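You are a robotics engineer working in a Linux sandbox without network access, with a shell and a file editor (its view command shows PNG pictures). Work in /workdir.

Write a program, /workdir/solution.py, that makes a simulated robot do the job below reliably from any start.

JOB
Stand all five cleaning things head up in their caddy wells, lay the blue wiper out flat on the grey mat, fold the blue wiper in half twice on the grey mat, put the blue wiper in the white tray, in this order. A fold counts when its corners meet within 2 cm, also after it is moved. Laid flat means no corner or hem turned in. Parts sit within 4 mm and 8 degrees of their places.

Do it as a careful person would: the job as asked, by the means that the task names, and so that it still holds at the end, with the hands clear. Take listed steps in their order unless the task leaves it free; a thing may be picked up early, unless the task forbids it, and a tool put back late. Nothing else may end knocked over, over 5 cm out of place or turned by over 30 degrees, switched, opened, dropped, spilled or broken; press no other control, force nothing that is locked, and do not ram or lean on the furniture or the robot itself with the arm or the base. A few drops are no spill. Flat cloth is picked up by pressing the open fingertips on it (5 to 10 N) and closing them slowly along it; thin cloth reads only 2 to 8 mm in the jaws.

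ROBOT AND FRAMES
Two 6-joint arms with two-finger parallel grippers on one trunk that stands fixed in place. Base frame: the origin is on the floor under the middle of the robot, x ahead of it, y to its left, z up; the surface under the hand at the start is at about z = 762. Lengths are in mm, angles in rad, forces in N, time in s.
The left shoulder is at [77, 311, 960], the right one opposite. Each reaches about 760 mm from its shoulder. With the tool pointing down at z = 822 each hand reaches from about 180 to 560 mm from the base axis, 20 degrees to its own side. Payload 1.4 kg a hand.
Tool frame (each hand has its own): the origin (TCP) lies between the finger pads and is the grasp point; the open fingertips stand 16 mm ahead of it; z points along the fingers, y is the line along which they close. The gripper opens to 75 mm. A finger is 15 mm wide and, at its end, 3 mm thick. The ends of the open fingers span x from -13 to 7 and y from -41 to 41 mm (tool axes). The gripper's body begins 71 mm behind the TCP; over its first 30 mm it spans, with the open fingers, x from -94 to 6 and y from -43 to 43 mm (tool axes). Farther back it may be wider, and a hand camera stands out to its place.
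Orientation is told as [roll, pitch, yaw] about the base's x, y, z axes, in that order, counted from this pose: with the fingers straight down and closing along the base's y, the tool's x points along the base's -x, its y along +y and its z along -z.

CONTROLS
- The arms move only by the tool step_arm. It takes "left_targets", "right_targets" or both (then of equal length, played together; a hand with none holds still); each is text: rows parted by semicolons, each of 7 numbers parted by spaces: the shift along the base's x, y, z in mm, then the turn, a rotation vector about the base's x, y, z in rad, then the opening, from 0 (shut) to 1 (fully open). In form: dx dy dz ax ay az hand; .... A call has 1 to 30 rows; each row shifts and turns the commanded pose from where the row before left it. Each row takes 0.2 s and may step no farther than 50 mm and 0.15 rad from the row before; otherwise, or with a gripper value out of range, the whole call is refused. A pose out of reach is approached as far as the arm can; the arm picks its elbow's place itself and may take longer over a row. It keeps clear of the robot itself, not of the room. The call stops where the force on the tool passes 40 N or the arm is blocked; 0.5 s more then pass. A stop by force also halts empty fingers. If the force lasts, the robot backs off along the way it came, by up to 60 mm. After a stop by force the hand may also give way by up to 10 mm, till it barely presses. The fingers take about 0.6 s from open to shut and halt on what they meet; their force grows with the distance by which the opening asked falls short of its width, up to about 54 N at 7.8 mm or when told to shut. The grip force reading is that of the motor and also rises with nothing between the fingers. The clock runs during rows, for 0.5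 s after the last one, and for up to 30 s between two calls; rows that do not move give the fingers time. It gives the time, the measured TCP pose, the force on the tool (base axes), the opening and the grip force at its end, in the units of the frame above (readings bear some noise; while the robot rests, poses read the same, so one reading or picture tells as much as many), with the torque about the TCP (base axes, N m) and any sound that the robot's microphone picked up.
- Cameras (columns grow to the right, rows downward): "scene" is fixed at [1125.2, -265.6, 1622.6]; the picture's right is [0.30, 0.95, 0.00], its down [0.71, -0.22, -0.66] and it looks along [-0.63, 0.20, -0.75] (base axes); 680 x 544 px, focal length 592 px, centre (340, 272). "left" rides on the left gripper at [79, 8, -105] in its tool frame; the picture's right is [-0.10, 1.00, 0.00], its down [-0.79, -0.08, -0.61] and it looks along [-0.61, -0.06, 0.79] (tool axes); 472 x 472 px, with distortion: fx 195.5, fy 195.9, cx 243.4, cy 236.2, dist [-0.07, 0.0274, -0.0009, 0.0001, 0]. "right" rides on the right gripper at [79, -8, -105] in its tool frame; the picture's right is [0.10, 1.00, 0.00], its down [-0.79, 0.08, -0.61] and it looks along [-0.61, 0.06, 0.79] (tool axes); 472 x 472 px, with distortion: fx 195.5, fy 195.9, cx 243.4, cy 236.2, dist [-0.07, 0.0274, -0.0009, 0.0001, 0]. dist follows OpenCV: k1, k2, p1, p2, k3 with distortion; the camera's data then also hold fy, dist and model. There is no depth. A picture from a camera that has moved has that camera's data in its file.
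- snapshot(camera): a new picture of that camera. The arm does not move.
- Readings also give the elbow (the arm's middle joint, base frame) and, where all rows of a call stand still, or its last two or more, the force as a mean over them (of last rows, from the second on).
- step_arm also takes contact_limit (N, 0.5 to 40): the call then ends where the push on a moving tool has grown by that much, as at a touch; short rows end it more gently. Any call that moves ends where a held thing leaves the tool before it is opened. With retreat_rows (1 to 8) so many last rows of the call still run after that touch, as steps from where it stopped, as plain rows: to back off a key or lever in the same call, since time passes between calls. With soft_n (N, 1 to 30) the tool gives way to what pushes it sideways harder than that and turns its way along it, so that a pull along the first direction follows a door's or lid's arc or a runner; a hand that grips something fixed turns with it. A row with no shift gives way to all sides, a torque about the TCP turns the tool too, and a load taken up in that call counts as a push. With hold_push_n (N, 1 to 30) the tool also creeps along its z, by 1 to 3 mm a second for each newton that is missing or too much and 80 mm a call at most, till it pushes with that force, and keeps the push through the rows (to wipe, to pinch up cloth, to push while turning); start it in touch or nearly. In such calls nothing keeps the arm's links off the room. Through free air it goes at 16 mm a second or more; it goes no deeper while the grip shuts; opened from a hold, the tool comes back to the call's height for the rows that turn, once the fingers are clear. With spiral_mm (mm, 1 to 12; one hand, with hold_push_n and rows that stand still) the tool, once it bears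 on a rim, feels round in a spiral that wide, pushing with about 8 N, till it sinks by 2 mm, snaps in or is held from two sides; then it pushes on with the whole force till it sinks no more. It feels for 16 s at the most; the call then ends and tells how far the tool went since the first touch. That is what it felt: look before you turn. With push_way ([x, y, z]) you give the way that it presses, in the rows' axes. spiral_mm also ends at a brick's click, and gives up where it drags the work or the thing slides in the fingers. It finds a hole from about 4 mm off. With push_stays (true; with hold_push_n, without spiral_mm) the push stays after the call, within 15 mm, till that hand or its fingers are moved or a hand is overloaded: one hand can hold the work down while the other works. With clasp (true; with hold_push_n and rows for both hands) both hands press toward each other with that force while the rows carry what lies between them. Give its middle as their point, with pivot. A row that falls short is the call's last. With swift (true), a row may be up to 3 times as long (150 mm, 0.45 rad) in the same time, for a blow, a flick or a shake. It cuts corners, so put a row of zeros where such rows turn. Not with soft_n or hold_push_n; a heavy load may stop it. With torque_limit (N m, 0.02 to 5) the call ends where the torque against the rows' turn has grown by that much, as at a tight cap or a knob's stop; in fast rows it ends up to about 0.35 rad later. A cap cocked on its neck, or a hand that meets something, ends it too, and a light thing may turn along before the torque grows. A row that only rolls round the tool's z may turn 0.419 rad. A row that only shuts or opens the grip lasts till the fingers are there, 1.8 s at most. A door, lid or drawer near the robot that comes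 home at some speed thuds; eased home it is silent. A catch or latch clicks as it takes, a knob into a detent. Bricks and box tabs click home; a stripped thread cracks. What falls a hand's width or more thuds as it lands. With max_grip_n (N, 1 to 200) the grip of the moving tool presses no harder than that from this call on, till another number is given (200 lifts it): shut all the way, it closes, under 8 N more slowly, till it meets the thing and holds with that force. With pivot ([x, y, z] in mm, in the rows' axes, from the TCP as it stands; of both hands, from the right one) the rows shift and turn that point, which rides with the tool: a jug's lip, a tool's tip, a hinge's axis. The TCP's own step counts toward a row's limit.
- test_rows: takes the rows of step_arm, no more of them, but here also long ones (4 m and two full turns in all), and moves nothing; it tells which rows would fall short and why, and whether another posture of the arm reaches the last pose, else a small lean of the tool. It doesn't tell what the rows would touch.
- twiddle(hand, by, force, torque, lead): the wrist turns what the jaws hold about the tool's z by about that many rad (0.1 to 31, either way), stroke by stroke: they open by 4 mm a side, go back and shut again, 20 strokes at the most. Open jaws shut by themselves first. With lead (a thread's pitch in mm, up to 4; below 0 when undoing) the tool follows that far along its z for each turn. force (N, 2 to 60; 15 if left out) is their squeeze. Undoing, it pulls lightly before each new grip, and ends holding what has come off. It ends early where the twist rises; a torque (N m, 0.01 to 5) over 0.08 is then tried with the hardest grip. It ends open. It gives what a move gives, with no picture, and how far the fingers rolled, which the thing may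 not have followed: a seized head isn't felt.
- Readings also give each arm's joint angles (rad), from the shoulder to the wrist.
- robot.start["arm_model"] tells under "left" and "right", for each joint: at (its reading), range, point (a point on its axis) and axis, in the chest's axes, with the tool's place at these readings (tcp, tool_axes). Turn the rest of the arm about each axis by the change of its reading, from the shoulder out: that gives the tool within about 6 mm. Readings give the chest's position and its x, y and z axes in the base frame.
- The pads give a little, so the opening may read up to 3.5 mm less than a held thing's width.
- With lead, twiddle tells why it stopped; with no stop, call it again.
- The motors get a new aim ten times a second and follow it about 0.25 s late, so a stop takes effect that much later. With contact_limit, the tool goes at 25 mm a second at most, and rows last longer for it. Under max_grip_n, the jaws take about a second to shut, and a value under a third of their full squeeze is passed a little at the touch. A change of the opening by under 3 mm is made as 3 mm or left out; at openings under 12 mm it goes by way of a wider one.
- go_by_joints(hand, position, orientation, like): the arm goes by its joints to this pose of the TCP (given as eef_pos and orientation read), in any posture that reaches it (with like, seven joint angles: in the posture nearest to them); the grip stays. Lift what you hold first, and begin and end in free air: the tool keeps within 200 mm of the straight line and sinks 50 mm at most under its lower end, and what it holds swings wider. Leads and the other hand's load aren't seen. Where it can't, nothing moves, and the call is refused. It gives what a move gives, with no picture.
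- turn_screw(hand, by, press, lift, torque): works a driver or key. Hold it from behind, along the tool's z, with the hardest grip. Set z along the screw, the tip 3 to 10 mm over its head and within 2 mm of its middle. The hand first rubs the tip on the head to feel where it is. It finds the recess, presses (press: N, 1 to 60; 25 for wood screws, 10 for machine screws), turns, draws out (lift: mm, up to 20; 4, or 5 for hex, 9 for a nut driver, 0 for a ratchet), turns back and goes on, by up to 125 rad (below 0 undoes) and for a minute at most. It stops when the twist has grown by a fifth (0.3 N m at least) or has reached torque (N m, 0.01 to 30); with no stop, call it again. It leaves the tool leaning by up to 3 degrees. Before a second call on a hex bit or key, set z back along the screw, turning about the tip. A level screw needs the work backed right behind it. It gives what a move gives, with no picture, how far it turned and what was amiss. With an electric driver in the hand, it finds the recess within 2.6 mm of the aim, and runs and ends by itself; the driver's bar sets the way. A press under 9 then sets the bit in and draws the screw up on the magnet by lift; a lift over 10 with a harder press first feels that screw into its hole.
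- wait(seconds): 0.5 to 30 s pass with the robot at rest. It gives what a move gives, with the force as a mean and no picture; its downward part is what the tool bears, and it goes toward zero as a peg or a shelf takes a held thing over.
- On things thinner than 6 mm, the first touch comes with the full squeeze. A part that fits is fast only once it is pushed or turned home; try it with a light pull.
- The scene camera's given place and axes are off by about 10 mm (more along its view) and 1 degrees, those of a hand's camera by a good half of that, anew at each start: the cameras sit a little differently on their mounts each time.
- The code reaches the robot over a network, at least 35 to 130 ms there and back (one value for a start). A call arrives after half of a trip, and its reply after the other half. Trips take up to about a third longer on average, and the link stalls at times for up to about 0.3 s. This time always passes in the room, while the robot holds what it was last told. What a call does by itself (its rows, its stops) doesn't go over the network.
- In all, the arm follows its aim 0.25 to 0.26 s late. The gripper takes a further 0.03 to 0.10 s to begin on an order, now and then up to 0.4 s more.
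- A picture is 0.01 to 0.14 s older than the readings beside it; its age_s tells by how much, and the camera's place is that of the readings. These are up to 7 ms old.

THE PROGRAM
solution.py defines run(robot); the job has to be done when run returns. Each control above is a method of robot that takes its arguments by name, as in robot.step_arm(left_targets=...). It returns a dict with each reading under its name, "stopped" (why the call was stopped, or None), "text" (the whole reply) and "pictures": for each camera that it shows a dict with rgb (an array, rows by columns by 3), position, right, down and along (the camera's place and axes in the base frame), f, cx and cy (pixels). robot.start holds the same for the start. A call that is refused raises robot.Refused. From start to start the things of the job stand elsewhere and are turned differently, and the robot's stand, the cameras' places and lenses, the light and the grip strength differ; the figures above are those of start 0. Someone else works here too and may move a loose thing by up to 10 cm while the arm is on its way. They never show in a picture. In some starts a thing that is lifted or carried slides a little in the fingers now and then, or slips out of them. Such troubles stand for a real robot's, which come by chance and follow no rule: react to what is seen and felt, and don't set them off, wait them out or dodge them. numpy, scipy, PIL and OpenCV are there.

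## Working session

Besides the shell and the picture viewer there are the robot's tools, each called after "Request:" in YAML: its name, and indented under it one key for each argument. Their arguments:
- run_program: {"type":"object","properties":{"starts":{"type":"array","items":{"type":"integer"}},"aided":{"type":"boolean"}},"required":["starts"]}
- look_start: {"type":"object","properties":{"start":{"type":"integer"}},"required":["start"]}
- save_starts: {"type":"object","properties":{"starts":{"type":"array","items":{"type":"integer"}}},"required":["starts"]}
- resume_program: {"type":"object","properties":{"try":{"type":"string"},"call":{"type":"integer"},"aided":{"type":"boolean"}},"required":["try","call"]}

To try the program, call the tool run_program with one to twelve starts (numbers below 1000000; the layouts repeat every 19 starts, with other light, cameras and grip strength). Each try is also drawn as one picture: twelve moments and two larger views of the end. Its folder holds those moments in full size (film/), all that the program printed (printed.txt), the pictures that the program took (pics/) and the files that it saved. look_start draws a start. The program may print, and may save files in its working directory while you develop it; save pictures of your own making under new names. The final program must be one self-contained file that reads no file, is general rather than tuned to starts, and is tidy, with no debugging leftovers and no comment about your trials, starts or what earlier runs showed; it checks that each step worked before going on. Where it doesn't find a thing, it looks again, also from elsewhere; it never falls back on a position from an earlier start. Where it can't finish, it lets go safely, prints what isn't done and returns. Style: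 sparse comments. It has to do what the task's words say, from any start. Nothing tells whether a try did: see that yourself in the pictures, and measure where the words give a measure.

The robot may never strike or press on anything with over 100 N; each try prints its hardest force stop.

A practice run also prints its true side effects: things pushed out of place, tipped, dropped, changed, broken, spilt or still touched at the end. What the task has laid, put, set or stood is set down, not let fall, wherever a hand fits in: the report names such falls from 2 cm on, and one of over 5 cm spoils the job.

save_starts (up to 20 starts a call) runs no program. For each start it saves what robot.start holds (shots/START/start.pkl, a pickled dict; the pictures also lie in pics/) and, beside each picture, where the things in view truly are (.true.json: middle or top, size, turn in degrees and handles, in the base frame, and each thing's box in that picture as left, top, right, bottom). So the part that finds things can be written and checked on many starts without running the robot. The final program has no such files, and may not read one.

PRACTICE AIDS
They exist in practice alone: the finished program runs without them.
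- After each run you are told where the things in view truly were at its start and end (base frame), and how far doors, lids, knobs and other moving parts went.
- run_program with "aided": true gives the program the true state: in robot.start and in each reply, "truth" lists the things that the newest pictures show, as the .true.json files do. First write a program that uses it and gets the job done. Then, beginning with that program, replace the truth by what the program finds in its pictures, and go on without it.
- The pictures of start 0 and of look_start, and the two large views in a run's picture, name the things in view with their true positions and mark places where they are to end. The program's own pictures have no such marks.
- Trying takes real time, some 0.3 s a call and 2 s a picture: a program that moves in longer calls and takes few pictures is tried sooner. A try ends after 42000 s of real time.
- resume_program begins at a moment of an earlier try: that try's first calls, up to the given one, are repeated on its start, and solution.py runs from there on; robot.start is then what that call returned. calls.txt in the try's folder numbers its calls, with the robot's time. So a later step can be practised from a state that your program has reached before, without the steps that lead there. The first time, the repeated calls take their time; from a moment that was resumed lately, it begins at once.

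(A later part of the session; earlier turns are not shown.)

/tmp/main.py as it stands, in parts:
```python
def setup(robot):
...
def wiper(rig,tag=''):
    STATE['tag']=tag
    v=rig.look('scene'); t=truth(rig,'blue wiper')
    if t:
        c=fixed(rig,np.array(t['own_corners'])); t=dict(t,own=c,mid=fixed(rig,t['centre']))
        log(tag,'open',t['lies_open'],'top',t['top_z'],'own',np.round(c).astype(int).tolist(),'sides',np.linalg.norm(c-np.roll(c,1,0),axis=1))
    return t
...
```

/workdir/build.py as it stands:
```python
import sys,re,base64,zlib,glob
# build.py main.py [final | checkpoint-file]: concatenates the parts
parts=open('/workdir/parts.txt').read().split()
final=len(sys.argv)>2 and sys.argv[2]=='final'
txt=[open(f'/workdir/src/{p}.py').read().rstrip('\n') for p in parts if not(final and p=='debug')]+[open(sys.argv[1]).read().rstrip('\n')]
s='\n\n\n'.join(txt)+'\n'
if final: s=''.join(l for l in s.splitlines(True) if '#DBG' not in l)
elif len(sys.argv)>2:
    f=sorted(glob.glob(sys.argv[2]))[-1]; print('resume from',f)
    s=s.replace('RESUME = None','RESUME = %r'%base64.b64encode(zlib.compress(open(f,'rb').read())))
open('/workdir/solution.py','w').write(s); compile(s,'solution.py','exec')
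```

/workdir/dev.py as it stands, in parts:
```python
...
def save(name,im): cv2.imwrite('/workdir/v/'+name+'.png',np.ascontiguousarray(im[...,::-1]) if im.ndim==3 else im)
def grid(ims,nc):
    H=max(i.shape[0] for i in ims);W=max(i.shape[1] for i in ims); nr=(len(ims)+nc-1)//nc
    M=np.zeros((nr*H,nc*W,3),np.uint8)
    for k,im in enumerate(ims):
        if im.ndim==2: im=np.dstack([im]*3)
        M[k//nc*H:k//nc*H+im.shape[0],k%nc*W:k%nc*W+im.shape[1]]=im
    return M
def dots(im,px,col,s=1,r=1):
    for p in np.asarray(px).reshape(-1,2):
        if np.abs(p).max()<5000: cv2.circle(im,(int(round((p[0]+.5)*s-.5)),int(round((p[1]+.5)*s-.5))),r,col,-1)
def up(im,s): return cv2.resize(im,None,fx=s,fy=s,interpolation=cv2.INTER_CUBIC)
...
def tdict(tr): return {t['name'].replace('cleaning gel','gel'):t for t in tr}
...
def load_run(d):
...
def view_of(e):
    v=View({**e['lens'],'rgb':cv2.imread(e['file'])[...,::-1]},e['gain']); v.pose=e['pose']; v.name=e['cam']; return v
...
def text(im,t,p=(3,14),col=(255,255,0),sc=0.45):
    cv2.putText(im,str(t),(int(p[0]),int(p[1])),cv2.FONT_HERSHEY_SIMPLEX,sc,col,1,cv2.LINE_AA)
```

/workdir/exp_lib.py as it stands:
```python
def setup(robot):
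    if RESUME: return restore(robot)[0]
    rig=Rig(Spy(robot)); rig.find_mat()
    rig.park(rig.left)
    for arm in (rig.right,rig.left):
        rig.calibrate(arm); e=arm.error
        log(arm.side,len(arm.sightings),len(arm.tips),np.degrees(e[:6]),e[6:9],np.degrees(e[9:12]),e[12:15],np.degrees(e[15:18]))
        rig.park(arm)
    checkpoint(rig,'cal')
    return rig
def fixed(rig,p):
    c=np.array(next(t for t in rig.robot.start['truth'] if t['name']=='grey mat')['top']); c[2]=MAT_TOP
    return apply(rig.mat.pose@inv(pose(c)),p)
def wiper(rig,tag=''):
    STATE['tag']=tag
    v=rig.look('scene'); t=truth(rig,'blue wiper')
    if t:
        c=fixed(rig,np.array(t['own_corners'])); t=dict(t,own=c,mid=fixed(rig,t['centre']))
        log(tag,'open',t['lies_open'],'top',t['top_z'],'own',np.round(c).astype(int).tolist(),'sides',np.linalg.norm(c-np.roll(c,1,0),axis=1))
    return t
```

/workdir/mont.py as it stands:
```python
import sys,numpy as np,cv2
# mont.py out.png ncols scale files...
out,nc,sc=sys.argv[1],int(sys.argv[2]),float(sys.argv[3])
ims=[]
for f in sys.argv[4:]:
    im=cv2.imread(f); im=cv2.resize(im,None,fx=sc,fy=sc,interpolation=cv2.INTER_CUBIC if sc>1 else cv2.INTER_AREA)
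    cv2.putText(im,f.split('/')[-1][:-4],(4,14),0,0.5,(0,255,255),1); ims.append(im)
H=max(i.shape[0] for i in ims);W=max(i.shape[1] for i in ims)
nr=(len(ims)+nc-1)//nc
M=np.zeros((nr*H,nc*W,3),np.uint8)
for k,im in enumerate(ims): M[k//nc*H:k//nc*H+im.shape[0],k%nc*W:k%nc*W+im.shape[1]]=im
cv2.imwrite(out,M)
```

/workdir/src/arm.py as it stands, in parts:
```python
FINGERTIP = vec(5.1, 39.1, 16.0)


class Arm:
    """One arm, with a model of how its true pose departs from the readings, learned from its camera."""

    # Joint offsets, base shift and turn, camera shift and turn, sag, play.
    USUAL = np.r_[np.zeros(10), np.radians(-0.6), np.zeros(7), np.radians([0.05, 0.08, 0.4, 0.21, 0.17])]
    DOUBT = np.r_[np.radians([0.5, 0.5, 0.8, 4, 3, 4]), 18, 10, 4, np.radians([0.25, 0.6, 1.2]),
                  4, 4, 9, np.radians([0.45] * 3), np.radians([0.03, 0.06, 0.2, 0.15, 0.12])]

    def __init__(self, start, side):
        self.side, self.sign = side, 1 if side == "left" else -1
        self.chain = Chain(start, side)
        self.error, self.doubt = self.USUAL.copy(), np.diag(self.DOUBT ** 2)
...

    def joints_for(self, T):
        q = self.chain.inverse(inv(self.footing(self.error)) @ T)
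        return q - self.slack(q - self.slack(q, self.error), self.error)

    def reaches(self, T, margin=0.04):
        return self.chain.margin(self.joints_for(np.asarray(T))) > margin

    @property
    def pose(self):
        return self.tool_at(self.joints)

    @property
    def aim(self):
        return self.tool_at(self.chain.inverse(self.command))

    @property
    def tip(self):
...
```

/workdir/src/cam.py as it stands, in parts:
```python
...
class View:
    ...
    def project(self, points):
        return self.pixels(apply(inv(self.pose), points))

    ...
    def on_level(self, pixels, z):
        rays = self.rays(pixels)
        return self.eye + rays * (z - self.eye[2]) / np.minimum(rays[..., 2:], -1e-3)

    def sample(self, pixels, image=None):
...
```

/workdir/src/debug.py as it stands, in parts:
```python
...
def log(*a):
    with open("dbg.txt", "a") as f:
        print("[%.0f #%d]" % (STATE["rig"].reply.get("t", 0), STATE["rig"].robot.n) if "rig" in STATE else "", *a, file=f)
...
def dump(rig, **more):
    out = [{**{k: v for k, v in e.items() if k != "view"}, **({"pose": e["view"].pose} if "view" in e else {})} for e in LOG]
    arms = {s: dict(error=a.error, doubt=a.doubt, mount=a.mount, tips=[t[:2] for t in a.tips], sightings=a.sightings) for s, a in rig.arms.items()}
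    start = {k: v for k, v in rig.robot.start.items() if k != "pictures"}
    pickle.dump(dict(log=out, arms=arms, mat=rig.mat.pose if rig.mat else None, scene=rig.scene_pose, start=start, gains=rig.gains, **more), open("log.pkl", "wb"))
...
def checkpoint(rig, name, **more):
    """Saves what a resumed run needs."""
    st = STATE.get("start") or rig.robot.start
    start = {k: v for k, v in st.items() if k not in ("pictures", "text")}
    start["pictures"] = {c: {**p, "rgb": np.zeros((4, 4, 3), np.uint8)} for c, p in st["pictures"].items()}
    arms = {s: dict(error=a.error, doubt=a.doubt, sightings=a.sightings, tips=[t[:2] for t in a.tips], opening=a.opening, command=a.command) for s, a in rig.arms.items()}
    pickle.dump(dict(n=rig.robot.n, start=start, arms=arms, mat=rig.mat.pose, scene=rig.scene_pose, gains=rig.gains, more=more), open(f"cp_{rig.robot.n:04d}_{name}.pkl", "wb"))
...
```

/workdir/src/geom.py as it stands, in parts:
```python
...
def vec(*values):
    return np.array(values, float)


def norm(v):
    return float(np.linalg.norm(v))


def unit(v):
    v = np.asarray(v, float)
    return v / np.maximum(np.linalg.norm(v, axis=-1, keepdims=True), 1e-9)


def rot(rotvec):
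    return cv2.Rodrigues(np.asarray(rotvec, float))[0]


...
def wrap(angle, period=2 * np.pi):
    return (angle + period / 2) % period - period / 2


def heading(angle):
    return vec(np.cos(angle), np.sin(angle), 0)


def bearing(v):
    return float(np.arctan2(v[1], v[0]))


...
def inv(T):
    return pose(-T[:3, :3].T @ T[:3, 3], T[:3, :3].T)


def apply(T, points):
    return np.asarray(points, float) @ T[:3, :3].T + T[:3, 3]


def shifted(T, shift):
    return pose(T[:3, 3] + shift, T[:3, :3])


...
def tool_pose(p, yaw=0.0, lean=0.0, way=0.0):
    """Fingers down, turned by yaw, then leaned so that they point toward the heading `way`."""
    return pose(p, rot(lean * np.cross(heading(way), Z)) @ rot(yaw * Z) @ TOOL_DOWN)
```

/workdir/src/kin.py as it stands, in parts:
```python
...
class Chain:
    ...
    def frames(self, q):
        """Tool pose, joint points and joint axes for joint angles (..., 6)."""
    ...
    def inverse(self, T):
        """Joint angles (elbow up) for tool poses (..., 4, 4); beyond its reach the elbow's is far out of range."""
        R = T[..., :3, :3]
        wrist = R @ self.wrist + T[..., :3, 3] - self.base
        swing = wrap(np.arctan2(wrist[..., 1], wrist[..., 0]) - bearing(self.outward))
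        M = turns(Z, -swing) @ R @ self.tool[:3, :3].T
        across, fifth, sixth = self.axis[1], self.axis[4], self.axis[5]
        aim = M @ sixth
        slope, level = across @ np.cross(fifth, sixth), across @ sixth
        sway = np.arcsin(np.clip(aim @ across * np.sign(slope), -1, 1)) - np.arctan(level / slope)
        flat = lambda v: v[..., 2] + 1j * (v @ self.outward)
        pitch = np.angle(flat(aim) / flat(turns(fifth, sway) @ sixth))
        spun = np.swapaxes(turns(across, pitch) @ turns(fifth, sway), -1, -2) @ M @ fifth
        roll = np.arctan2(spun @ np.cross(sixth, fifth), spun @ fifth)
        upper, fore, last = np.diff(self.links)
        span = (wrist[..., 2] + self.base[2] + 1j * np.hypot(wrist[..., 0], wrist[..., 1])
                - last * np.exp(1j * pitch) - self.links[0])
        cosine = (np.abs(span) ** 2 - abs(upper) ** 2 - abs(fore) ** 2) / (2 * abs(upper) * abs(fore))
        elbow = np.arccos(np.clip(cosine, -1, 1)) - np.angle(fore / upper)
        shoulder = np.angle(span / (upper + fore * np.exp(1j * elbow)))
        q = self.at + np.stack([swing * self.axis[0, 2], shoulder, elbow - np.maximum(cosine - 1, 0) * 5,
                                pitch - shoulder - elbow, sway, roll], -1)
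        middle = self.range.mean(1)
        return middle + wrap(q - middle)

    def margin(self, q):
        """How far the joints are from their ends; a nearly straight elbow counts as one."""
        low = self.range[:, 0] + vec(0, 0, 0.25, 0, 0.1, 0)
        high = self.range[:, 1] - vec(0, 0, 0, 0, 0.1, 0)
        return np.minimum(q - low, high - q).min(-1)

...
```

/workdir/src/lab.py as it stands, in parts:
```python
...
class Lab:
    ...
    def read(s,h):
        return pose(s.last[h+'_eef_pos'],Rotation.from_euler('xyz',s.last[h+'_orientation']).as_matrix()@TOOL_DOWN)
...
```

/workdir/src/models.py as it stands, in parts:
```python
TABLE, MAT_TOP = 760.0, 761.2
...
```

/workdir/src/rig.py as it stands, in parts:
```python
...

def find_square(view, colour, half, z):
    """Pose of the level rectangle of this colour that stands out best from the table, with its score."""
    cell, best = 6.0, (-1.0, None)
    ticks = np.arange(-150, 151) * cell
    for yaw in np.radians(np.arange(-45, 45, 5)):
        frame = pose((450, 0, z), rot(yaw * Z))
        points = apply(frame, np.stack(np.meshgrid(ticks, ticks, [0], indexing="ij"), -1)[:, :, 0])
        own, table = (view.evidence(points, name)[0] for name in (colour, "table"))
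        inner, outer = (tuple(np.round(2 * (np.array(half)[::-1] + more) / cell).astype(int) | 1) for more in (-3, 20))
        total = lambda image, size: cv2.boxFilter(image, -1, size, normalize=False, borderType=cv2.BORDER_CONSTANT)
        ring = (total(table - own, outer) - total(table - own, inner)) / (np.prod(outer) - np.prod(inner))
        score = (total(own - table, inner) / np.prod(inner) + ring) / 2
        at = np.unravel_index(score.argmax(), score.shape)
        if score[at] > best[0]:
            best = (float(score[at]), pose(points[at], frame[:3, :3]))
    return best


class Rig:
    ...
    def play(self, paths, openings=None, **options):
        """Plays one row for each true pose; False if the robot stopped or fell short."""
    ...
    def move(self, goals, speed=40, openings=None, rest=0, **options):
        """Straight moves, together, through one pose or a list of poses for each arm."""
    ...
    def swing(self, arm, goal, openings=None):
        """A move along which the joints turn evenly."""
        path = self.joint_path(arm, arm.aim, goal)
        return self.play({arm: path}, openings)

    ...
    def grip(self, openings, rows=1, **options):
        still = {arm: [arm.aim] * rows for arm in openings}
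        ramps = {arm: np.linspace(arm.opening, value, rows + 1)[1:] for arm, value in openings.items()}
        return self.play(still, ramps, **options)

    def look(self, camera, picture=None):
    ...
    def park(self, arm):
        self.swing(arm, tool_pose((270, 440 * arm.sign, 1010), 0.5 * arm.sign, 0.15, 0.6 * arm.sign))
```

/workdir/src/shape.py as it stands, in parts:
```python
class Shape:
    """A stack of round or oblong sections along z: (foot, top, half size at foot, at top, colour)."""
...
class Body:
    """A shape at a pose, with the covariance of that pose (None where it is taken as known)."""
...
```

```bash
cd /workdir
python3 - <<'EOF'
s=open('src/arm.py').read()
s=s.replace('''FINGERTIP = vec(5.1, 39.1, 16.0)
''','''FINGERTIP = vec(5.1, 39.1, 16.0)
# A finger is a triangular plate. Along the tool's z: its far edge and its half thickness.
FINGER = [(13.5, -9, 2), (8, -13, 2.5), (1, -19, 3.2), (-7, -26, 4.2), (-16, -35, 5.6), (-27, -48, 7.7),
          (-40, -66, 10.2), (-58, -94, 13.5)]


def hand_balls(gap):
    """Balls (x, y, z, radius) that fill the hand, in the tool frame."""
    balls = [(x, way * (gap / 2 + r), z, r) for z, edge, r in FINGER for way in (-1, 1)
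             for x in np.linspace(edge + r, 7 - r, 5)]
    balls += [(x, y, -87, 18) for x in (-82, -57, -32, -8) for y in (-28, 0, 28)]
    balls += [(-44, 0, z, 31) for z in (-110, -140, -170, -200)]
    return np.array(balls + [(5, 0, -123, 7), (25, 0, -123, 7), (45, 0, -123, 7), (81, 0, -121, 23)], float)
''')
s=s.replace('''    @property
    def pose(self):''','''    def balls(self, T, gap=None):
        """Centres and radii of balls that fill the hand and the arm at tool poses T."""
        hand = hand_balls(self.gap if gap is None else gap)
        T = np.asarray(T)
        points = self.chain.frames(self.joints_for(T))[1]
        links = [points[..., j, :] * (1 - f) + points[..., j + 1, :] * f for j in (1, 2) for f in (0.2, 0.4, 0.6, 0.8, 1)]
        links = np.stack(links + [points[..., 4, :], points[..., 0, :]], -2) + self.error[6:9]
        centres = hand[:, :3] @ np.swapaxes(T[..., :3, :3], -1, -2) + T[..., None, :3, 3]
        return np.concatenate([centres, links], -2), np.r_[hand[:, 3], [44] * 10, 52, 50]

    @property
    def pose(self):''')
open('src/arm.py','w').write(s)
s=open('src/models.py').read()
s+='''BEAM = Body(Shape([(0, 62, (160, 434), (160, 434), None)]), pose((0, 0, 794)))
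'''
open('src/models.py','w').write(s)
s=open('src/rig.py').read()
s=s.replace('''def find_square(''','''def apart(first, second):
    """Least distance between two sets of balls, for each of their poses."""
    (a, ra), (b, rb) = first, second
    a, ra, b, rb = a[..., ::5, :], ra[::5], b[..., ::5, :], rb[::5]
    return 0


def find_square(''') if False else s
open('src/rig.py','w').write(s)
EOF
cat > src/space.py <<'EOF'
def apart(first, second):
    """Least distance between two arms' balls, for each of their poses."""
    (a, ra), (b, rb) = ((centres[..., radii > 3.5, :], radii[radii > 3.5]) for centres, radii in (first, second))
    squares = (a ** 2).sum(-1)[..., None] + (b ** 2).sum(-1)[..., None, :] - 2 * a @ np.swapaxes(b, -1, -2)
    return (np.sqrt(np.maximum(squares, 0)) - ra[:, None] - rb).min((-1, -2))


def room(balls, solids):
    """Least distance of the balls from the robot's trunk and these bodies, for each pose."""
    centres, radii = balls
    gaps = [(BEAM.gap(centres[..., :-12, :]) - radii[:-12]).min(-1) - 8]
    for solid in solids:
        near = np.linalg.norm(centres - solid.pose[:3, 3], axis=-1) < radii + solid.shape.length + solid.shape.radius + 40
        gap = np.full(near.shape, 200.0)
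        gap[near] = solid.gap(centres[near])
        gaps.append((gap - radii).min(-1))
    return np.min(gaps, 0)


def at_tip(tip, yaw, lean=0.0, way=0.0):
    """The tool pose that has the fingertips at this point."""
    T = tool_pose(tip, yaw, lean, way)
    return shifted(T, -15 * T[:3, 2])


def stances(arm, tips, yaws, margin=0.1):
    """Poses along a path of the fingertips, leaning outward no more than the arm's reach asks."""
    tips = np.reshape(tips, (-1, 3))
    yaws = np.broadcast_to(yaws, len(tips))
    ways = [bearing(tip - arm.chain.base) for tip in tips]
    leans = np.arange(0, 1.5, 0.05)
    tried = np.array([[at_tip(tip, yaw, lean, way) for lean in leans] for tip, yaw, way in zip(tips, yaws, ways)])
    margins = arm.chain.margin(arm.joints_for(tried))
    least = leans[(np.minimum(margins, margin) - leans * 1e-3).argmax(1)]
    if len(tips) > 2:
        least = ndimage.uniform_filter1d(ndimage.maximum_filter1d(least, 3, mode="nearest"), 3, mode="nearest")
    return np.array([at_tip(*values) for values in zip(tips, yaws, least, ways)])
EOF
echo "geom debug kin cam shape models arm space rig" > parts.txt
cat > t2.py <<'EOF'
exec(open('dev.py').read())
st=pickle.load(open('shots/0/start.pkl','rb')); R=Arm(st,'right')
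np.set_printoptions(precision=0,linewidth=200)
for roll in (0,0.8):
  print('roll',roll)
  for z in (762,850,950,1000,1050,1100,1150,1200):
    row=[]
    for r in (180,220,260,300,350,400,450,500,550,600,650,700):
        tip=R.chain.base*vec(1,1,0)+vec(r,0,z); T=stances(R,tip,roll)[0]
        row.append(np.degrees(np.arccos(-T[2,2])) if R.reaches(T,0.05) else -1)
    print(z,np.array(row))
EOF
python3 t2.py
```

```text
roll 0
762 [ 0.  0.  0.  0.  0.  0.  0.  3. 14.  3.  6. 17.]
850 [ 0.  0.  0.  0.  0.  0.  0.  9. 20. 29.  9. 20.]
950 [ 0.  0.  0.  0.  0.  3. 11. 17. 29. 37. 20. 26.]
1000 [ 6.  3.  3.  6.  9. 11. 17. 23. 34. 43. 23. 32.]
1050 [20. 17. 14. 14. 17. 20. 26. 32. 40. 49. 26. 37.]
1100 [32. 29. 26. 26. 26. 29. 32. 40. 46. 34. 32. 43.]
1150 [43. 40. 37. 34. 34. 37. 40. 49. 54. 40. 40. 49.]
1200 [54. 49. 46. 46. 46. 46. 52. 57. 63. 40. 46. 37.]
roll 0.8
762 [ 0.  0.  0.  0.  0.  0.  0.  0. 11. 23.  3. 14.]
850 [ 0.  0.  0.  0.  0.  0.  0.  6. 17. 26.  9. 17.]
950 [ 0.  0.  0.  0.  0.  3.  9. 14. 26. 34. 20. 23.]
1000 [ 6.  3.  3.  3.  6. 11. 14. 23. 32. 40. 23. 29.]
1050 [20. 17. 14. 14. 14. 17. 23. 29. 37. 46. 29. 34.]
1100 [34. 29. 26. 26. 26. 26. 32. 37. 43. 52. 32. 40.]
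1150 [46. 40. 37. 34. 34. 34. 40. 46. 52. 60. 37. 46.]
1200 [54. 49. 46. 43. 43. 46. 49. 54. 60. 43. 43. 52.]
```

```bash
cd /workdir && sed -i 's/elbow - np.maximum(cosine - 1, 0) \* 5,/elbow - np.clip(cosine - 1, 0, 0.2) * 5,/' src/kin.py && python3 t2.py
```

```text
roll 0
762 [ 0.  0.  0.  0.  0.  0.  0.  3. 14. 26. 37. 52.]
850 [ 0.  0.  0.  0.  0.  0.  0.  9. 20. 29. 40. 52.]
950 [ 0.  0.  0.  0.  0.  3. 11. 17. 29. 37. 49. 57.]
1000 [ 6.  3.  3.  6.  9. 11. 17. 23. 34. 43. 52. 63.]
1050 [20. 17. 14. 14. 17. 20. 26. 32. 40. 49. 57. 69.]
1100 [32. 29. 26. 26. 26. 29. 32. 40. 46. 54. 63. 74.]
1150 [43. 40. 37. 34. 34. 37. 40. 49. 54. 63. 72. 83.]
1200 [54. 49. 46. 46. 46. 46. 52. 57. 63. 72. 80. -1.]
roll 0.8
762 [ 0.  0.  0.  0.  0.  0.  0.  0. 11. 23. 34. 49.]
850 [ 0.  0.  0.  0.  0.  0.  0.  6. 17. 26. 37. 49.]
950 [ 0.  0.  0.  0.  0.  3.  9. 14. 26. 34. 46. 57.]
1000 [ 6.  3.  3.  3.  6. 11. 14. 23. 32. 40. 49. 60.]
1050 [20. 17. 14. 14. 14. 17. 23. 29. 37. 46. 54. 66.]
1100 [34. 29. 26. 26. 26. 26. 32. 37. 43. 52. 63. 72.]
1150 [46. 40. 37. 34. 34. 34. 40. 46. 52. 60. 69. 80.]
1200 [54. 49. 46. 43. 43. 46. 49. 54. 60. 69. 77. -1.]
```

```bash
cd /workdir && cat >> dev.py <<'EOF'
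def fixed_of(D,p):
    c=np.array(next(t for t in D['start']['truth'] if t['name']=='grey mat')['top']); c[2]=MAT_TOP
    return apply(D['mat']@inv(pose(c)),p)
def top_view(v,centre,half=240,cell=1.0,z=763):
    a=np.arange(half,-half,-cell); P=np.zeros((len(a),len(a),3)); P[...,0]=centre[0]+a[:,None]; P[...,1]=centre[1]+a[None,:]; P[...,2]=z
    return np.clip(v.sample(v.project(P)),0,255).astype(np.uint8), (lambda p:(np.array(centre[:2])+half-np.asarray(p)[...,:2])[...,::-1]/cell)
def cloth_sheet(d,tags=None,top=True,cell=1.3,cams=('scene',)):
    D=load_run(d); ims=[]
    for e in D['log']:
        if e['cam'] not in cams or not e['tag'] or (tags and not any(e['tag'].startswith(t) for t in tags)): continue
        v=view_of(e); t=tdict(e['truth'] or []).get('blue wiper')
        if top: im,f=top_view(v,D['mat'][:3,3],cell=cell)
        else: im=np.clip(v.image,0,255).astype(np.uint8); f=v.project
        im=np.ascontiguousarray(im)
        if t:
            c=fixed_of(D,np.array(t['own_corners']))
            for k,p in enumerate(c):
                q=f(v.on_level(v.project(p),763)) if top else f(p); dots(im,q,(255,0,0),r=2); text(im,k,q+3,(255,60,60))
        text(im,f"{d[5:]} #{e['n']} {e['tag']} "+(str(t['lies_open']) if t else '')); ims.append(im)
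    return ims
EOF
python3 -c "
exec(open('dev.py').read())
save('a',grid(cloth_sheet('runs/008_start0',['laid'])+cloth_sheet('runs/008_start1',['laid']),2))"
```

```text
(no output)
```

View /workdir/v/a.png

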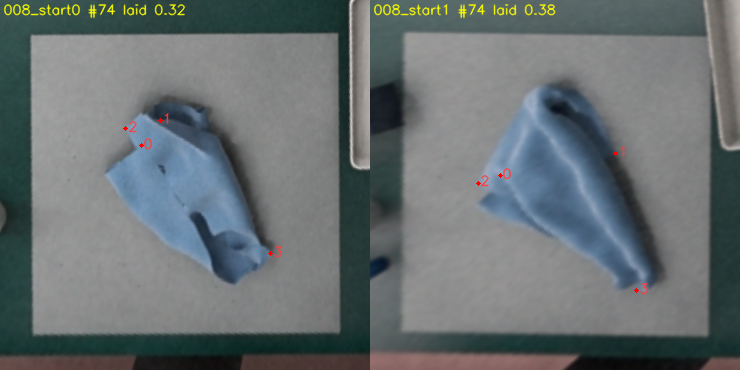

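```bash
cd /workdir && python3 -c "
exec(open('dev.py').read())
ims=[]
for d in ('runs/008_start0','runs/008_start1'):
    D=load_run(d)
    for e in [e for e in D['log'] if e['cam']=='scene'][-2:]:
        v=view_of(e); t=tdict(e['truth'])['blue wiper']; c=fixed_of(D,np.array(t['own_corners'])); px=v.project(c); m=px.mean(0).astype(int)
        im=up(np.clip(v.image,0,255).astype(np.uint8),3); dots(im,px,(255,0,0),3,2); dots(im,v.project(fixed_of(D,np.array(t['corners']))),(0,255,0),3,2)
        ims.append(im[(m[1]-80)*3:(m[1]+70)*3,(m[0]-100)*3:(m[0]+80)*3]); print(t['own_corners'],t['corners'])
save('a',grid(ims,2))"
```

```text
[[515.0, 3.0, 775.0], [539.0, -18.0, 763.0], [528.0, 27.0, 763.0], [371.0, -140.0, 784.0]] [[343.0, -123.0, 770.0], [363.0, -158.0, 762.0], [572.0, -10.0, 803.0], [473.0, 53.0, 764.0]]
[[515.0, 3.0, 775.0], [539.0, -18.0, 763.0], [529.0, 27.0, 763.0], [372.0, -162.0, 771.0]] [[336.0, -117.0, 772.0], [372.0, -162.0, 771.0], [573.0, -11.0, 802.0], [475.0, 53.0, 763.0]]
[[475.0, -33.0, 770.0], [498.0, -180.0, 764.0], [460.0, 3.0, 763.0], [361.0, -190.0, 770.0]] [[333.0, -206.0, 762.0], [498.0, -180.0, 764.0], [584.0, -76.0, 767.0], [460.0, 3.0, 763.0]]
[[470.0, -36.0, 770.0], [498.0, -180.0, 765.0], [456.0, 0.0, 763.0], [319.0, -208.0, 763.0]] [[319.0, -208.0, 763.0], [348.0, -234.0, 772.0], [587.0, -91.0, 763.0], [456.0, 0.0, 763.0]]
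```

View /workdir/v/a.png

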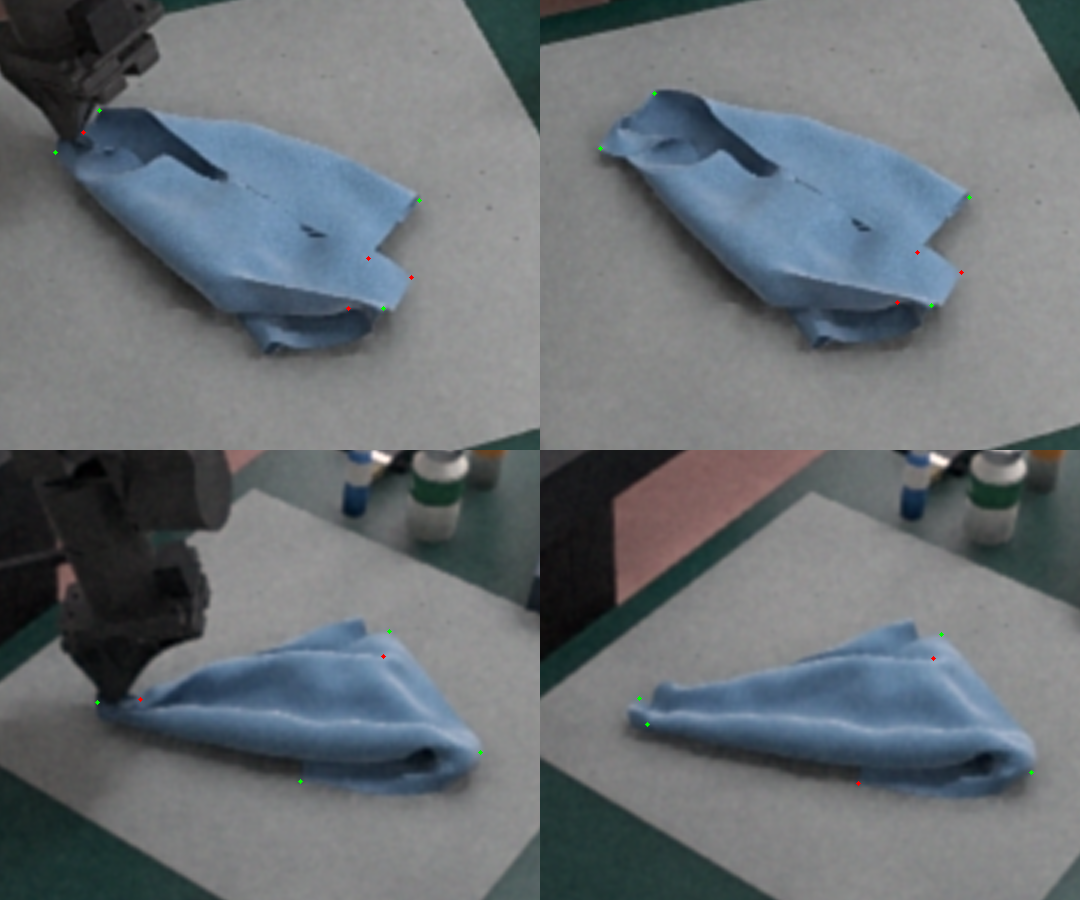

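```bash
cd /workdir && cat > exp_cl.py <<'EOF'
def pinch_poses(arm,point,inward):
    out=[]
    for yaw in inward+np.radians(np.arange(0,360,15)):
        for lean in (0,0.1,0.2,0.3,0.4,0.5,0.6,-0.1,-0.2,-0.3,-0.4):
            T=at_tip(point,yaw,lean,yaw)
            if arm.reaches(np.array([T,shifted(T,70*Z)]),0.1).all():
                out.append((abs(wrap(yaw-inward,np.pi))+0.3*abs(wrap(yaw-inward))/np.pi+abs(lean),yaw,T)); break
    return sorted(out,key=lambda o:o[0])
def pinch(rig,grasps,width=36,depth=10,look=True):
    for arm,T in grasps.items(): rig.swing(arm,shifted(T,70*Z),{arm:width/75})
    rig.move({a:shifted(T,10*Z) for a,T in grasps.items()},25)
    rig.move({a:shifted(T,-depth*Z) for a,T in grasps.items()},7)
    for a in grasps: log('pressed',a.side,a.tip,a.force)
    if look:
        for a in grasps: rig.look(a.side)
    rig.grip({a:0.0 for a in grasps},6)
    for a in grasps: log('shut',a.side,a.tip,a.force,a.gap,a.squeeze)
    rig.move({a:shifted(T,25*Z) for a,T in grasps.items()},12)
    for a in grasps: log('lift',a.side,a.tip,a.force,a.gap,a.squeeze)
    if look:
        for a in grasps: rig.look(a.side)
def tip_of(T): return apply(T,15*Z)
def yaw_of(T):
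    z=T[:3,2]; axis=np.cross(z,-Z); R=rot(unit(axis)*np.arctan2(norm(axis),-z[2]))@T[:3,:3]
    return bearing(-R[:,0])
def carry(rig,ways,yaws=None,speed=25,**options):
    """ways: arm -> list of tip points"""
    ways={a:np.array([tip_of(a.aim),*w]) for a,w in ways.items()}
    steps=np.max([np.linalg.norm(np.diff(w,axis=0),axis=1) for w in ways.values()],0)+1e-3
    at=np.r_[0,np.cumsum(steps)]; n=max(1,int(np.ceil(at[-1]/speed))); s=np.linspace(0,at[-1],n+1)
    paths={}
    for a,w in ways.items():
        tips=np.stack([np.interp(s,at,w[:,k]) for k in range(3)],1)
        y0=yaw_of(a.aim); radial=bearing(tips[0]-a.chain.base); y0=radial+wrap(y0-radial)
        y=np.linspace(y0,y0 if not yaws else yaws[a],n+1)
        paths[a]=stances(a,tips,y)[1:]
    return rig.play(paths,**options)
EOF
cat > exp_c3.py <<'EOF'
def run(robot):
    rig=setup(robot); R,L=rig.right,rig.left
    t=wiper(rig,'begin'); m=rig.mat.pose[:3,3]; own=t['own']
    g={}
    for arm,k in ((R,3),(L,2)):
        inward=bearing(t['mid']-own[k]); p=own[k]+heading(inward)*16; p[2]=MAT_TOP
        g[arm]=pinch_poses(arm,p,inward)[0][2]; log(arm.side,p,inward,yaw_of(g[arm]),np.degrees(np.arccos(-g[arm][2,2])))
    pinch(rig,g)
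    sep=norm(R.tip-L.tip); log('sep',sep)
    c=vec(480,m[1],1090)
    carry(rig,{a:[tip_of(a.aim)+120*Z,c+Y*a.sign*min(sep,230)/2] for a in (R,L)},{R:0.7,L:-0.7},30)
    wiper(rig,'hang'); checkpoint(rig,'hang')
    for w in range(240,320,10):
        carry(rig,{a:[c+Y*a.sign*w/2] for a in (R,L)})
        log('w',w,norm(R.tip-L.tip),R.force,L.force,R.gap,L.gap)
        if w%20==0: wiper(rig,'w%d'%w)
        if R.force[1]-L.force[1]>8: break
    w-=15
    xf=m[0]+160
    carry(rig,{a:[vec(xf,m[1]+a.sign*w/2,1070)] for a in (R,L)}); wiper(rig,'far')
    carry(rig,{a:[vec(xf-x,m[1]+a.sign*w/2,z) for x,z in ((40,1035),(150,920),(260,810),(300,775))] for a in (R,L)},speed=20); wiper(rig,'down')
    rig.grip({R:0.4,L:0.4},3); rig.move({a:shifted(a.aim,60*Z) for a in (R,L)}); 
    for a in (R,L): rig.park(a)
    wiper(rig,'laid'); checkpoint(rig,'laid')
    dump(rig)
EOF
cat > b.sh <<'EOF'
#!/bin/bash
# b.sh "a.py b.py" [checkpoint glob]
cat /workdir/exp_lib.py $1 > /tmp/main.py; python3 /workdir/build.py /tmp/main.py "${@:2}"
EOF
./b.sh "exp_cl.py exp_c3.py" 'runs/008_start0/cp_*laid.pkl'
```

```text
resume from runs/008_start0/cp_0074_laid.pkl
```

Request:
resume_program:
  try: "008_start0"
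  call: 74
  aided: true

```text
start 0: the program ran to its end; ended at 152 s after 34 calls; force stops 0; side effects: none; picture: runs/011_start0/film.png
truly, at the start (base frame, mm): cleaning caddy middle [390.0, 441.0, 778.0], turned -166.0 degrees; alcohol dispenser middle [415.0, 206.0, 806.0], turned 11.0 degrees; swab tube middle [405.0, 326.0, 803.0], turned 45.0 degrees; flux pen middle [266.0, 281.0, 767.0], turned 1.0 degrees; board brush middle [335.0, 279.0, 776.0], turned 3.0 degrees; cleaning gel bottle middle [536.0, 252.0, 804.0], turned 68.0 degrees; blue wiper middle [356.0, -339.0, 783.0], its own corners [[290.0, -286.0, 769.0], [348.0, -405.0, 761.0], [368.0, -409.0, 761.0], [383.0, -223.0, 763.0]], 27% lying open; grey mat top [455.0, -50.0, 762.0], turned -90.0 degrees; wiper tray top [600.0, -375.0, 764.0], turned -90.0 degrees; white tray middle [600.0, -375.0, 772.0], turned -90.0 degrees
truly, at the end (base frame, mm): cleaning caddy middle [390.0, 441.0, 778.0], turned -166.0 degrees; alcohol dispenser middle [415.0, 206.0, 806.0], turned 11.0 degrees; swab tube middle [405.0, 326.0, 803.0], turned 45.0 degrees; flux pen middle [266.0, 281.0, 767.0], turned 1.0 degrees; board brush middle [335.0, 279.0, 776.0], turned 3.0 degrees; cleaning gel bottle middle [536.0, 252.0, 804.0], turned 68.0 degrees; blue wiper middle [463.0, -55.0, 772.0], its own corners [[515.0, 3.0, 775.0], [539.0, -18.0, 763.0], [529.0, 27.0, 763.0], [372.0, -162.0, 771.0]], 32% lying open; grey mat top [455.0, -50.0, 762.0], turned -90.0 degrees; wiper tray top [600.0, -375.0, 764.0], turned -90.0 degrees; white tray middle [600.0, -375.0, 772.0], turned -90.0 degrees
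```

```bash
cd /workdir && cat runs/011_start0/dbg.txt | cut -c1-200; python3 mont.py v/a.png 4 0.7 $(ls runs/011_start0/pics/*.png | tail -13)
```

```text
[110 #75] begin open 0.32 top 803.0 own [[519, 12, 775], [543, -9, 763], [533, 36, 763], [377, -154, 771]] sides [218.4  34.1  46.1 245.8]
[110 #75] right [ 387.4 -141.3  761.2] 0.8723410160510643 0.8723410160510643 0.0
[110 #75] left [523.   23.9 761.2] -2.2421946431309268 -2.5039940309300763 5.729577951308201
[119 #77] stopped None ['row 25 (row 25: the arm would meet the other arm; short by 18.0 mm and 0.07 rad)']
[120 #78] stopped None ['row 1 (row 1: the arm would meet the other arm; short by 20.0 mm and 0.017 rad)']
[121 #79] stopped None ['row 2 (row 2: the arm would meet the other arm; short by 5.0 mm and 0.0 rad)']
[121 #79] pressed right [ 386.6 -139.1  792.4] [0.7 0.6 0.2]
[121 #79] pressed left [526.7  37.5 830.3] [ 0.7 -0.9  1. ]
[123 #82] shut right [ 386.  -140.4  789.6] [0.7 0.5 0.3] 0.0 41.4
[123 #82] shut left [525.9  38.2 824.3] [ 1.1 -0.5 -0.3] 0.0 41.6
[124 #83] stopped None ['row 1 (row 1: the arm would meet the other arm; short by 10.0 mm and 0.017 rad)']
[124 #83] lift right [ 385.1 -141.5  788.5] [-4.  -1.4  1.3] 0.0 41.5
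[124 #83] lift left [526.4  38.  824. ] [ 1.6 -0.5  0.8] 0.0 41.2
[124 #85] sep 231.1553919530213
[126 #86] stopped None ['row 8 (row 8: the arm would meet the other arm; short by 9.0 mm and 0.052 rad)']
[126 #87] hang open 0.32 top 803.0 own [[519, 12, 775], [543, -9, 763], [533, 36, 763], [377, -154, 771]] sides [218.4  34.1  46.1 245.8]
[129 #88] w 240 236.81813053961818 [1.5 0.8 0.5] [-1.3  0.5 -2.2] 0.0 0.0
[129 #89] w240 open 0.32 top 803.0 own [[519, 12, 775], [543, -9, 763], [533, 36, 763], [377, -154, 771]] sides [218.4  34.1  46.1 245.8]
[130 #90] w 250 249.41486370829315 [3.1 1.9 3. ] [ 2.4 -1.3  0.3] 0.0 0.0
[131 #91] w 260 258.41210758483 [-1.1 -0.4 -1.7] [ 1.1 -0.7  1.2] 0.0 0.0
[131 #92] w260 open 0.32 top 803.0 own [[519, 12, 775], [543, -9, 763], [533, 36, 763], [377, -154, 771]] sides [218.4  34.1  46.1 245.8]
[132 #93] w 270 271.4438820826749 [-0.5  0.   0.8] [ 0.2 -0.8  0. ] 0.0 0.0
[133 #94] w 280 280.76299824287673 [5.  1.8 3.4] [ 1.6 -1.1  2.2] 0.0 0.0
[133 #95] w280 open 0.32 top 803.0 own [[519, 12, 775], [543, -9, 763], [533, 36, 763], [377, -154, 771]] sides [218.4  34.1  46.1 245.8]
[134 #96] w 290 289.10166452077175 [4.7 1.8 3.1] [ 0.7 -1.6  1.2] 0.0 0.0
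[135 #97] w 300 298.7978054039309 [3.2 0.9 2.4] [ 3.  -2.7  2.6] 0.0 0.0
[135 #98] w300 open 0.32 top 803.0 own [[519, 12, 775], [543, -9, 763], [533, 36, 763], [377, -154, 771]] sides [218.4  34.1  46.1 245.8]
[136 #99] w 310 308.62209137848504 [3.4 0.5 2. ] [ 1.2 -1.2  1. ] 0.0 0.0
[138 #101] far open 0.32 top 803.0 own [[519, 12, 775], [543, -9, 763], [533, 36, 763], [377, -154, 771]] sides [218.4  34.1  46.1 245.8]
[143 #103] down open 0.32 top 803.0 own [[519, 12, 775], [543, -9, 763], [533, 36, 763], [377, -154, 771]] sides [218.4  34.1  46.1 245.8]
[152 #108] laid open 0.32 top 803.0 own [[519, 12, 775], [543, -9, 763], [533, 36, 763], [377, -154, 771]] sides [218.4  34.1  46.1 245.8]
```

View /workdir/v/a.png

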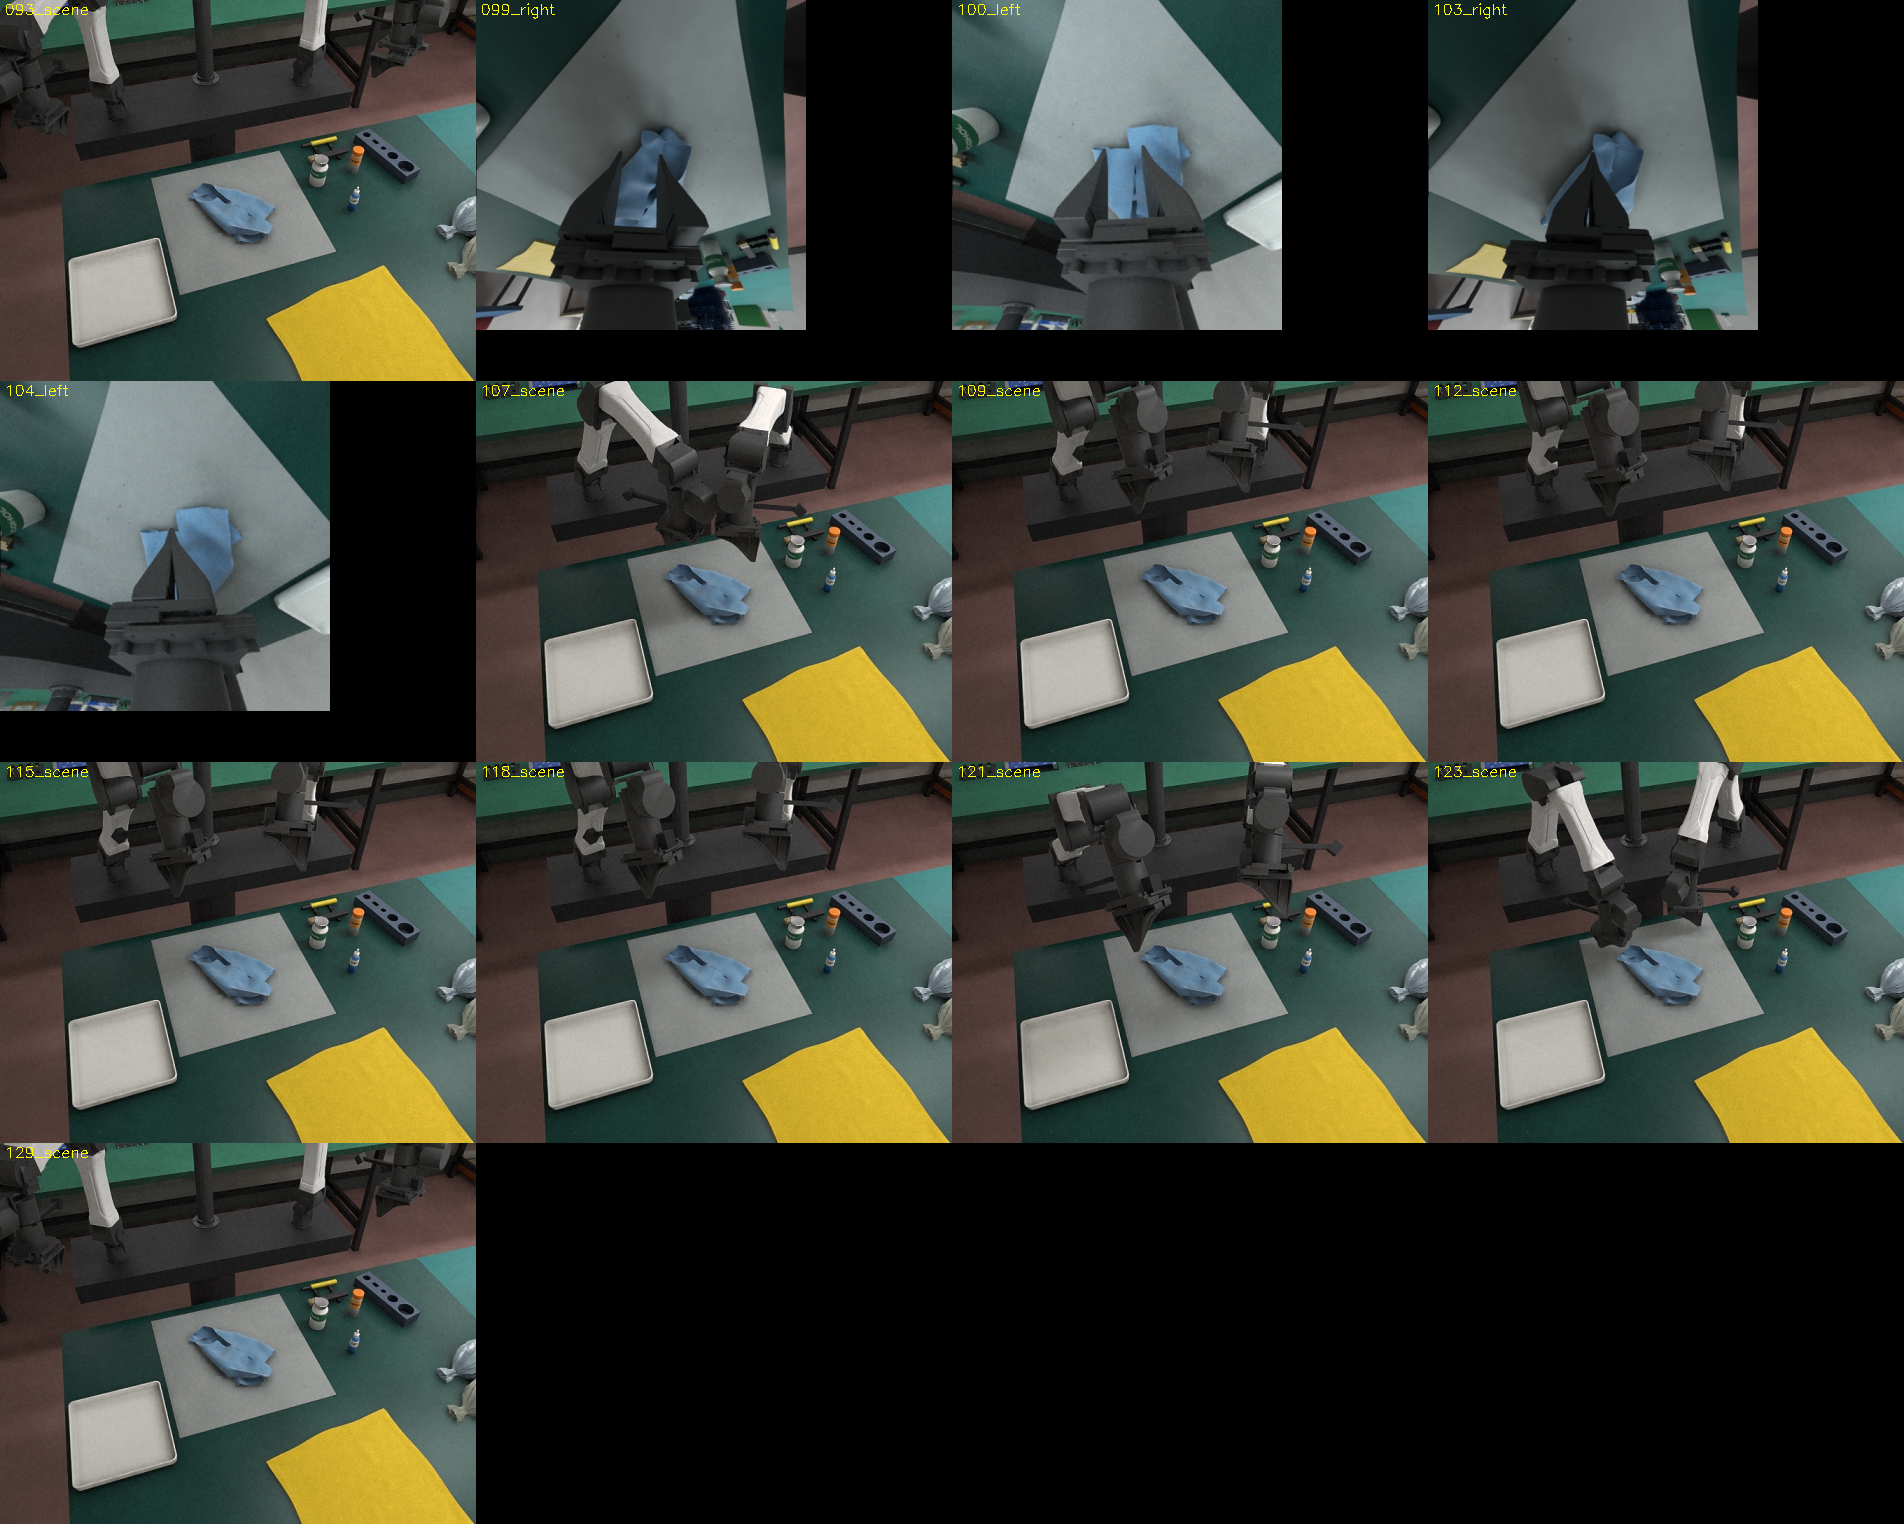

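```bash
cd /workdir
cat >> exp_cl.py <<'EOF'
def pair_poses(rig,spots):
    """spots: arm -> (point,inward)"""
    R,L=rig.right,rig.left
    turn=wrap(np.pi/2-bearing(spots[L][0]-spots[R][0]))
    opts={}
    for a in (R,L):
        o=[]
        for cost,yaw,T in pinch_poses(a,*spots[a]):
            end=wrap(yaw+turn)*-a.sign
            o.append((cost+0.7*abs(end-np.clip(end,-0.5,0.7)),T))
        opts[a]=sorted(o,key=lambda x:x[0])[:12]
    bl=L.balls(np.array([o[1] for o in opts[L]]),36); br=R.balls(np.array([o[1] for o in opts[R]]),36)
    gaps=apart((bl[0][:,None],bl[1]),(br[0][None],br[1]))
    cost=np.array([o[0] for o in opts[L]])[:,None]+np.array([o[0] for o in opts[R]])[None]+100*(gaps<20)
    i,j=np.unravel_index(cost.argmin(),cost.shape); log('pair cost',cost[i,j],'gap',gaps[i,j])
    g={L:opts[L][i][1],R:opts[R][j][1]}
    ends={a:np.clip(wrap(yaw_of(g[a])+turn)*-a.sign,-0.5,0.7)*-a.sign for a in g}
    return g,ends
EOF
python3 - <<'EOF'
s=open('/workdir/exp_c3.py').read()
s=s.replace("g[arm]=pinch_poses(arm,p,inward)[0][2]; log(arm.side,p,inward,yaw_of(g[arm]),np.degrees(np.arccos(-g[arm][2,2])))","g[arm]=(p,inward)\n    g,ends=pair_poses(rig,g); log([(a.side,yaw_of(g[a]),ends[a]) for a in g])")
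s=s.replace("{R:0.7,L:-0.7}","ends")
open('/workdir/exp_c3.py','w').write(s)
EOF
./b.sh "exp_cl.py exp_c3.py" 'runs/008_start0/cp_*laid.pkl'
```

```text
resume from runs/008_start0/cp_0074_laid.pkl
```

Request:
resume_program:
  try: "008_start0"
  call: 74
  aided: true

```text
start 0: the program ran to its end; ended at 149 s after 30 calls; force stops 0; side effects: none; picture: runs/012_start0/film.png
truly, at the start (base frame, mm): cleaning caddy middle [390.0, 441.0, 778.0], turned -166.0 degrees; alcohol dispenser middle [415.0, 206.0, 806.0], turned 11.0 degrees; swab tube middle [405.0, 326.0, 803.0], turned 45.0 degrees; flux pen middle [266.0, 281.0, 767.0], turned 1.0 degrees; board brush middle [335.0, 279.0, 776.0], turned 3.0 degrees; cleaning gel bottle middle [536.0, 252.0, 804.0], turned 68.0 degrees; blue wiper middle [356.0, -339.0, 783.0], its own corners [[290.0, -286.0, 769.0], [348.0, -405.0, 761.0], [368.0, -409.0, 761.0], [383.0, -223.0, 763.0]], 27% lying open; grey mat top [455.0, -50.0, 762.0], turned -90.0 degrees; wiper tray top [600.0, -375.0, 764.0], turned -90.0 degrees; white tray middle [600.0, -375.0, 772.0], turned -90.0 degrees
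truly, at the end (base frame, mm): cleaning caddy middle [390.0, 441.0, 778.0], turned -166.0 degrees; alcohol dispenser middle [415.0, 206.0, 806.0], turned 11.0 degrees; swab tube middle [405.0, 326.0, 803.0], turned 45.0 degrees; flux pen middle [266.0, 281.0, 767.0], turned 1.0 degrees; board brush middle [335.0, 279.0, 776.0], turned 3.0 degrees; cleaning gel bottle middle [536.0, 252.0, 804.0], turned 68.0 degrees; blue wiper middle [418.0, -93.0, 768.0], its own corners [[528.0, -134.0, 763.0], [567.0, 4.0, 780.0], [365.0, 55.0, 789.0], [302.0, -181.0, 771.0]], 61% lying open; grey mat top [455.0, -50.0, 762.0], turned -90.0 degrees; wiper tray top [600.0, -375.0, 764.0], turned -90.0 degrees; white tray middle [600.0, -375.0, 772.0], turned -90.0 degrees
```

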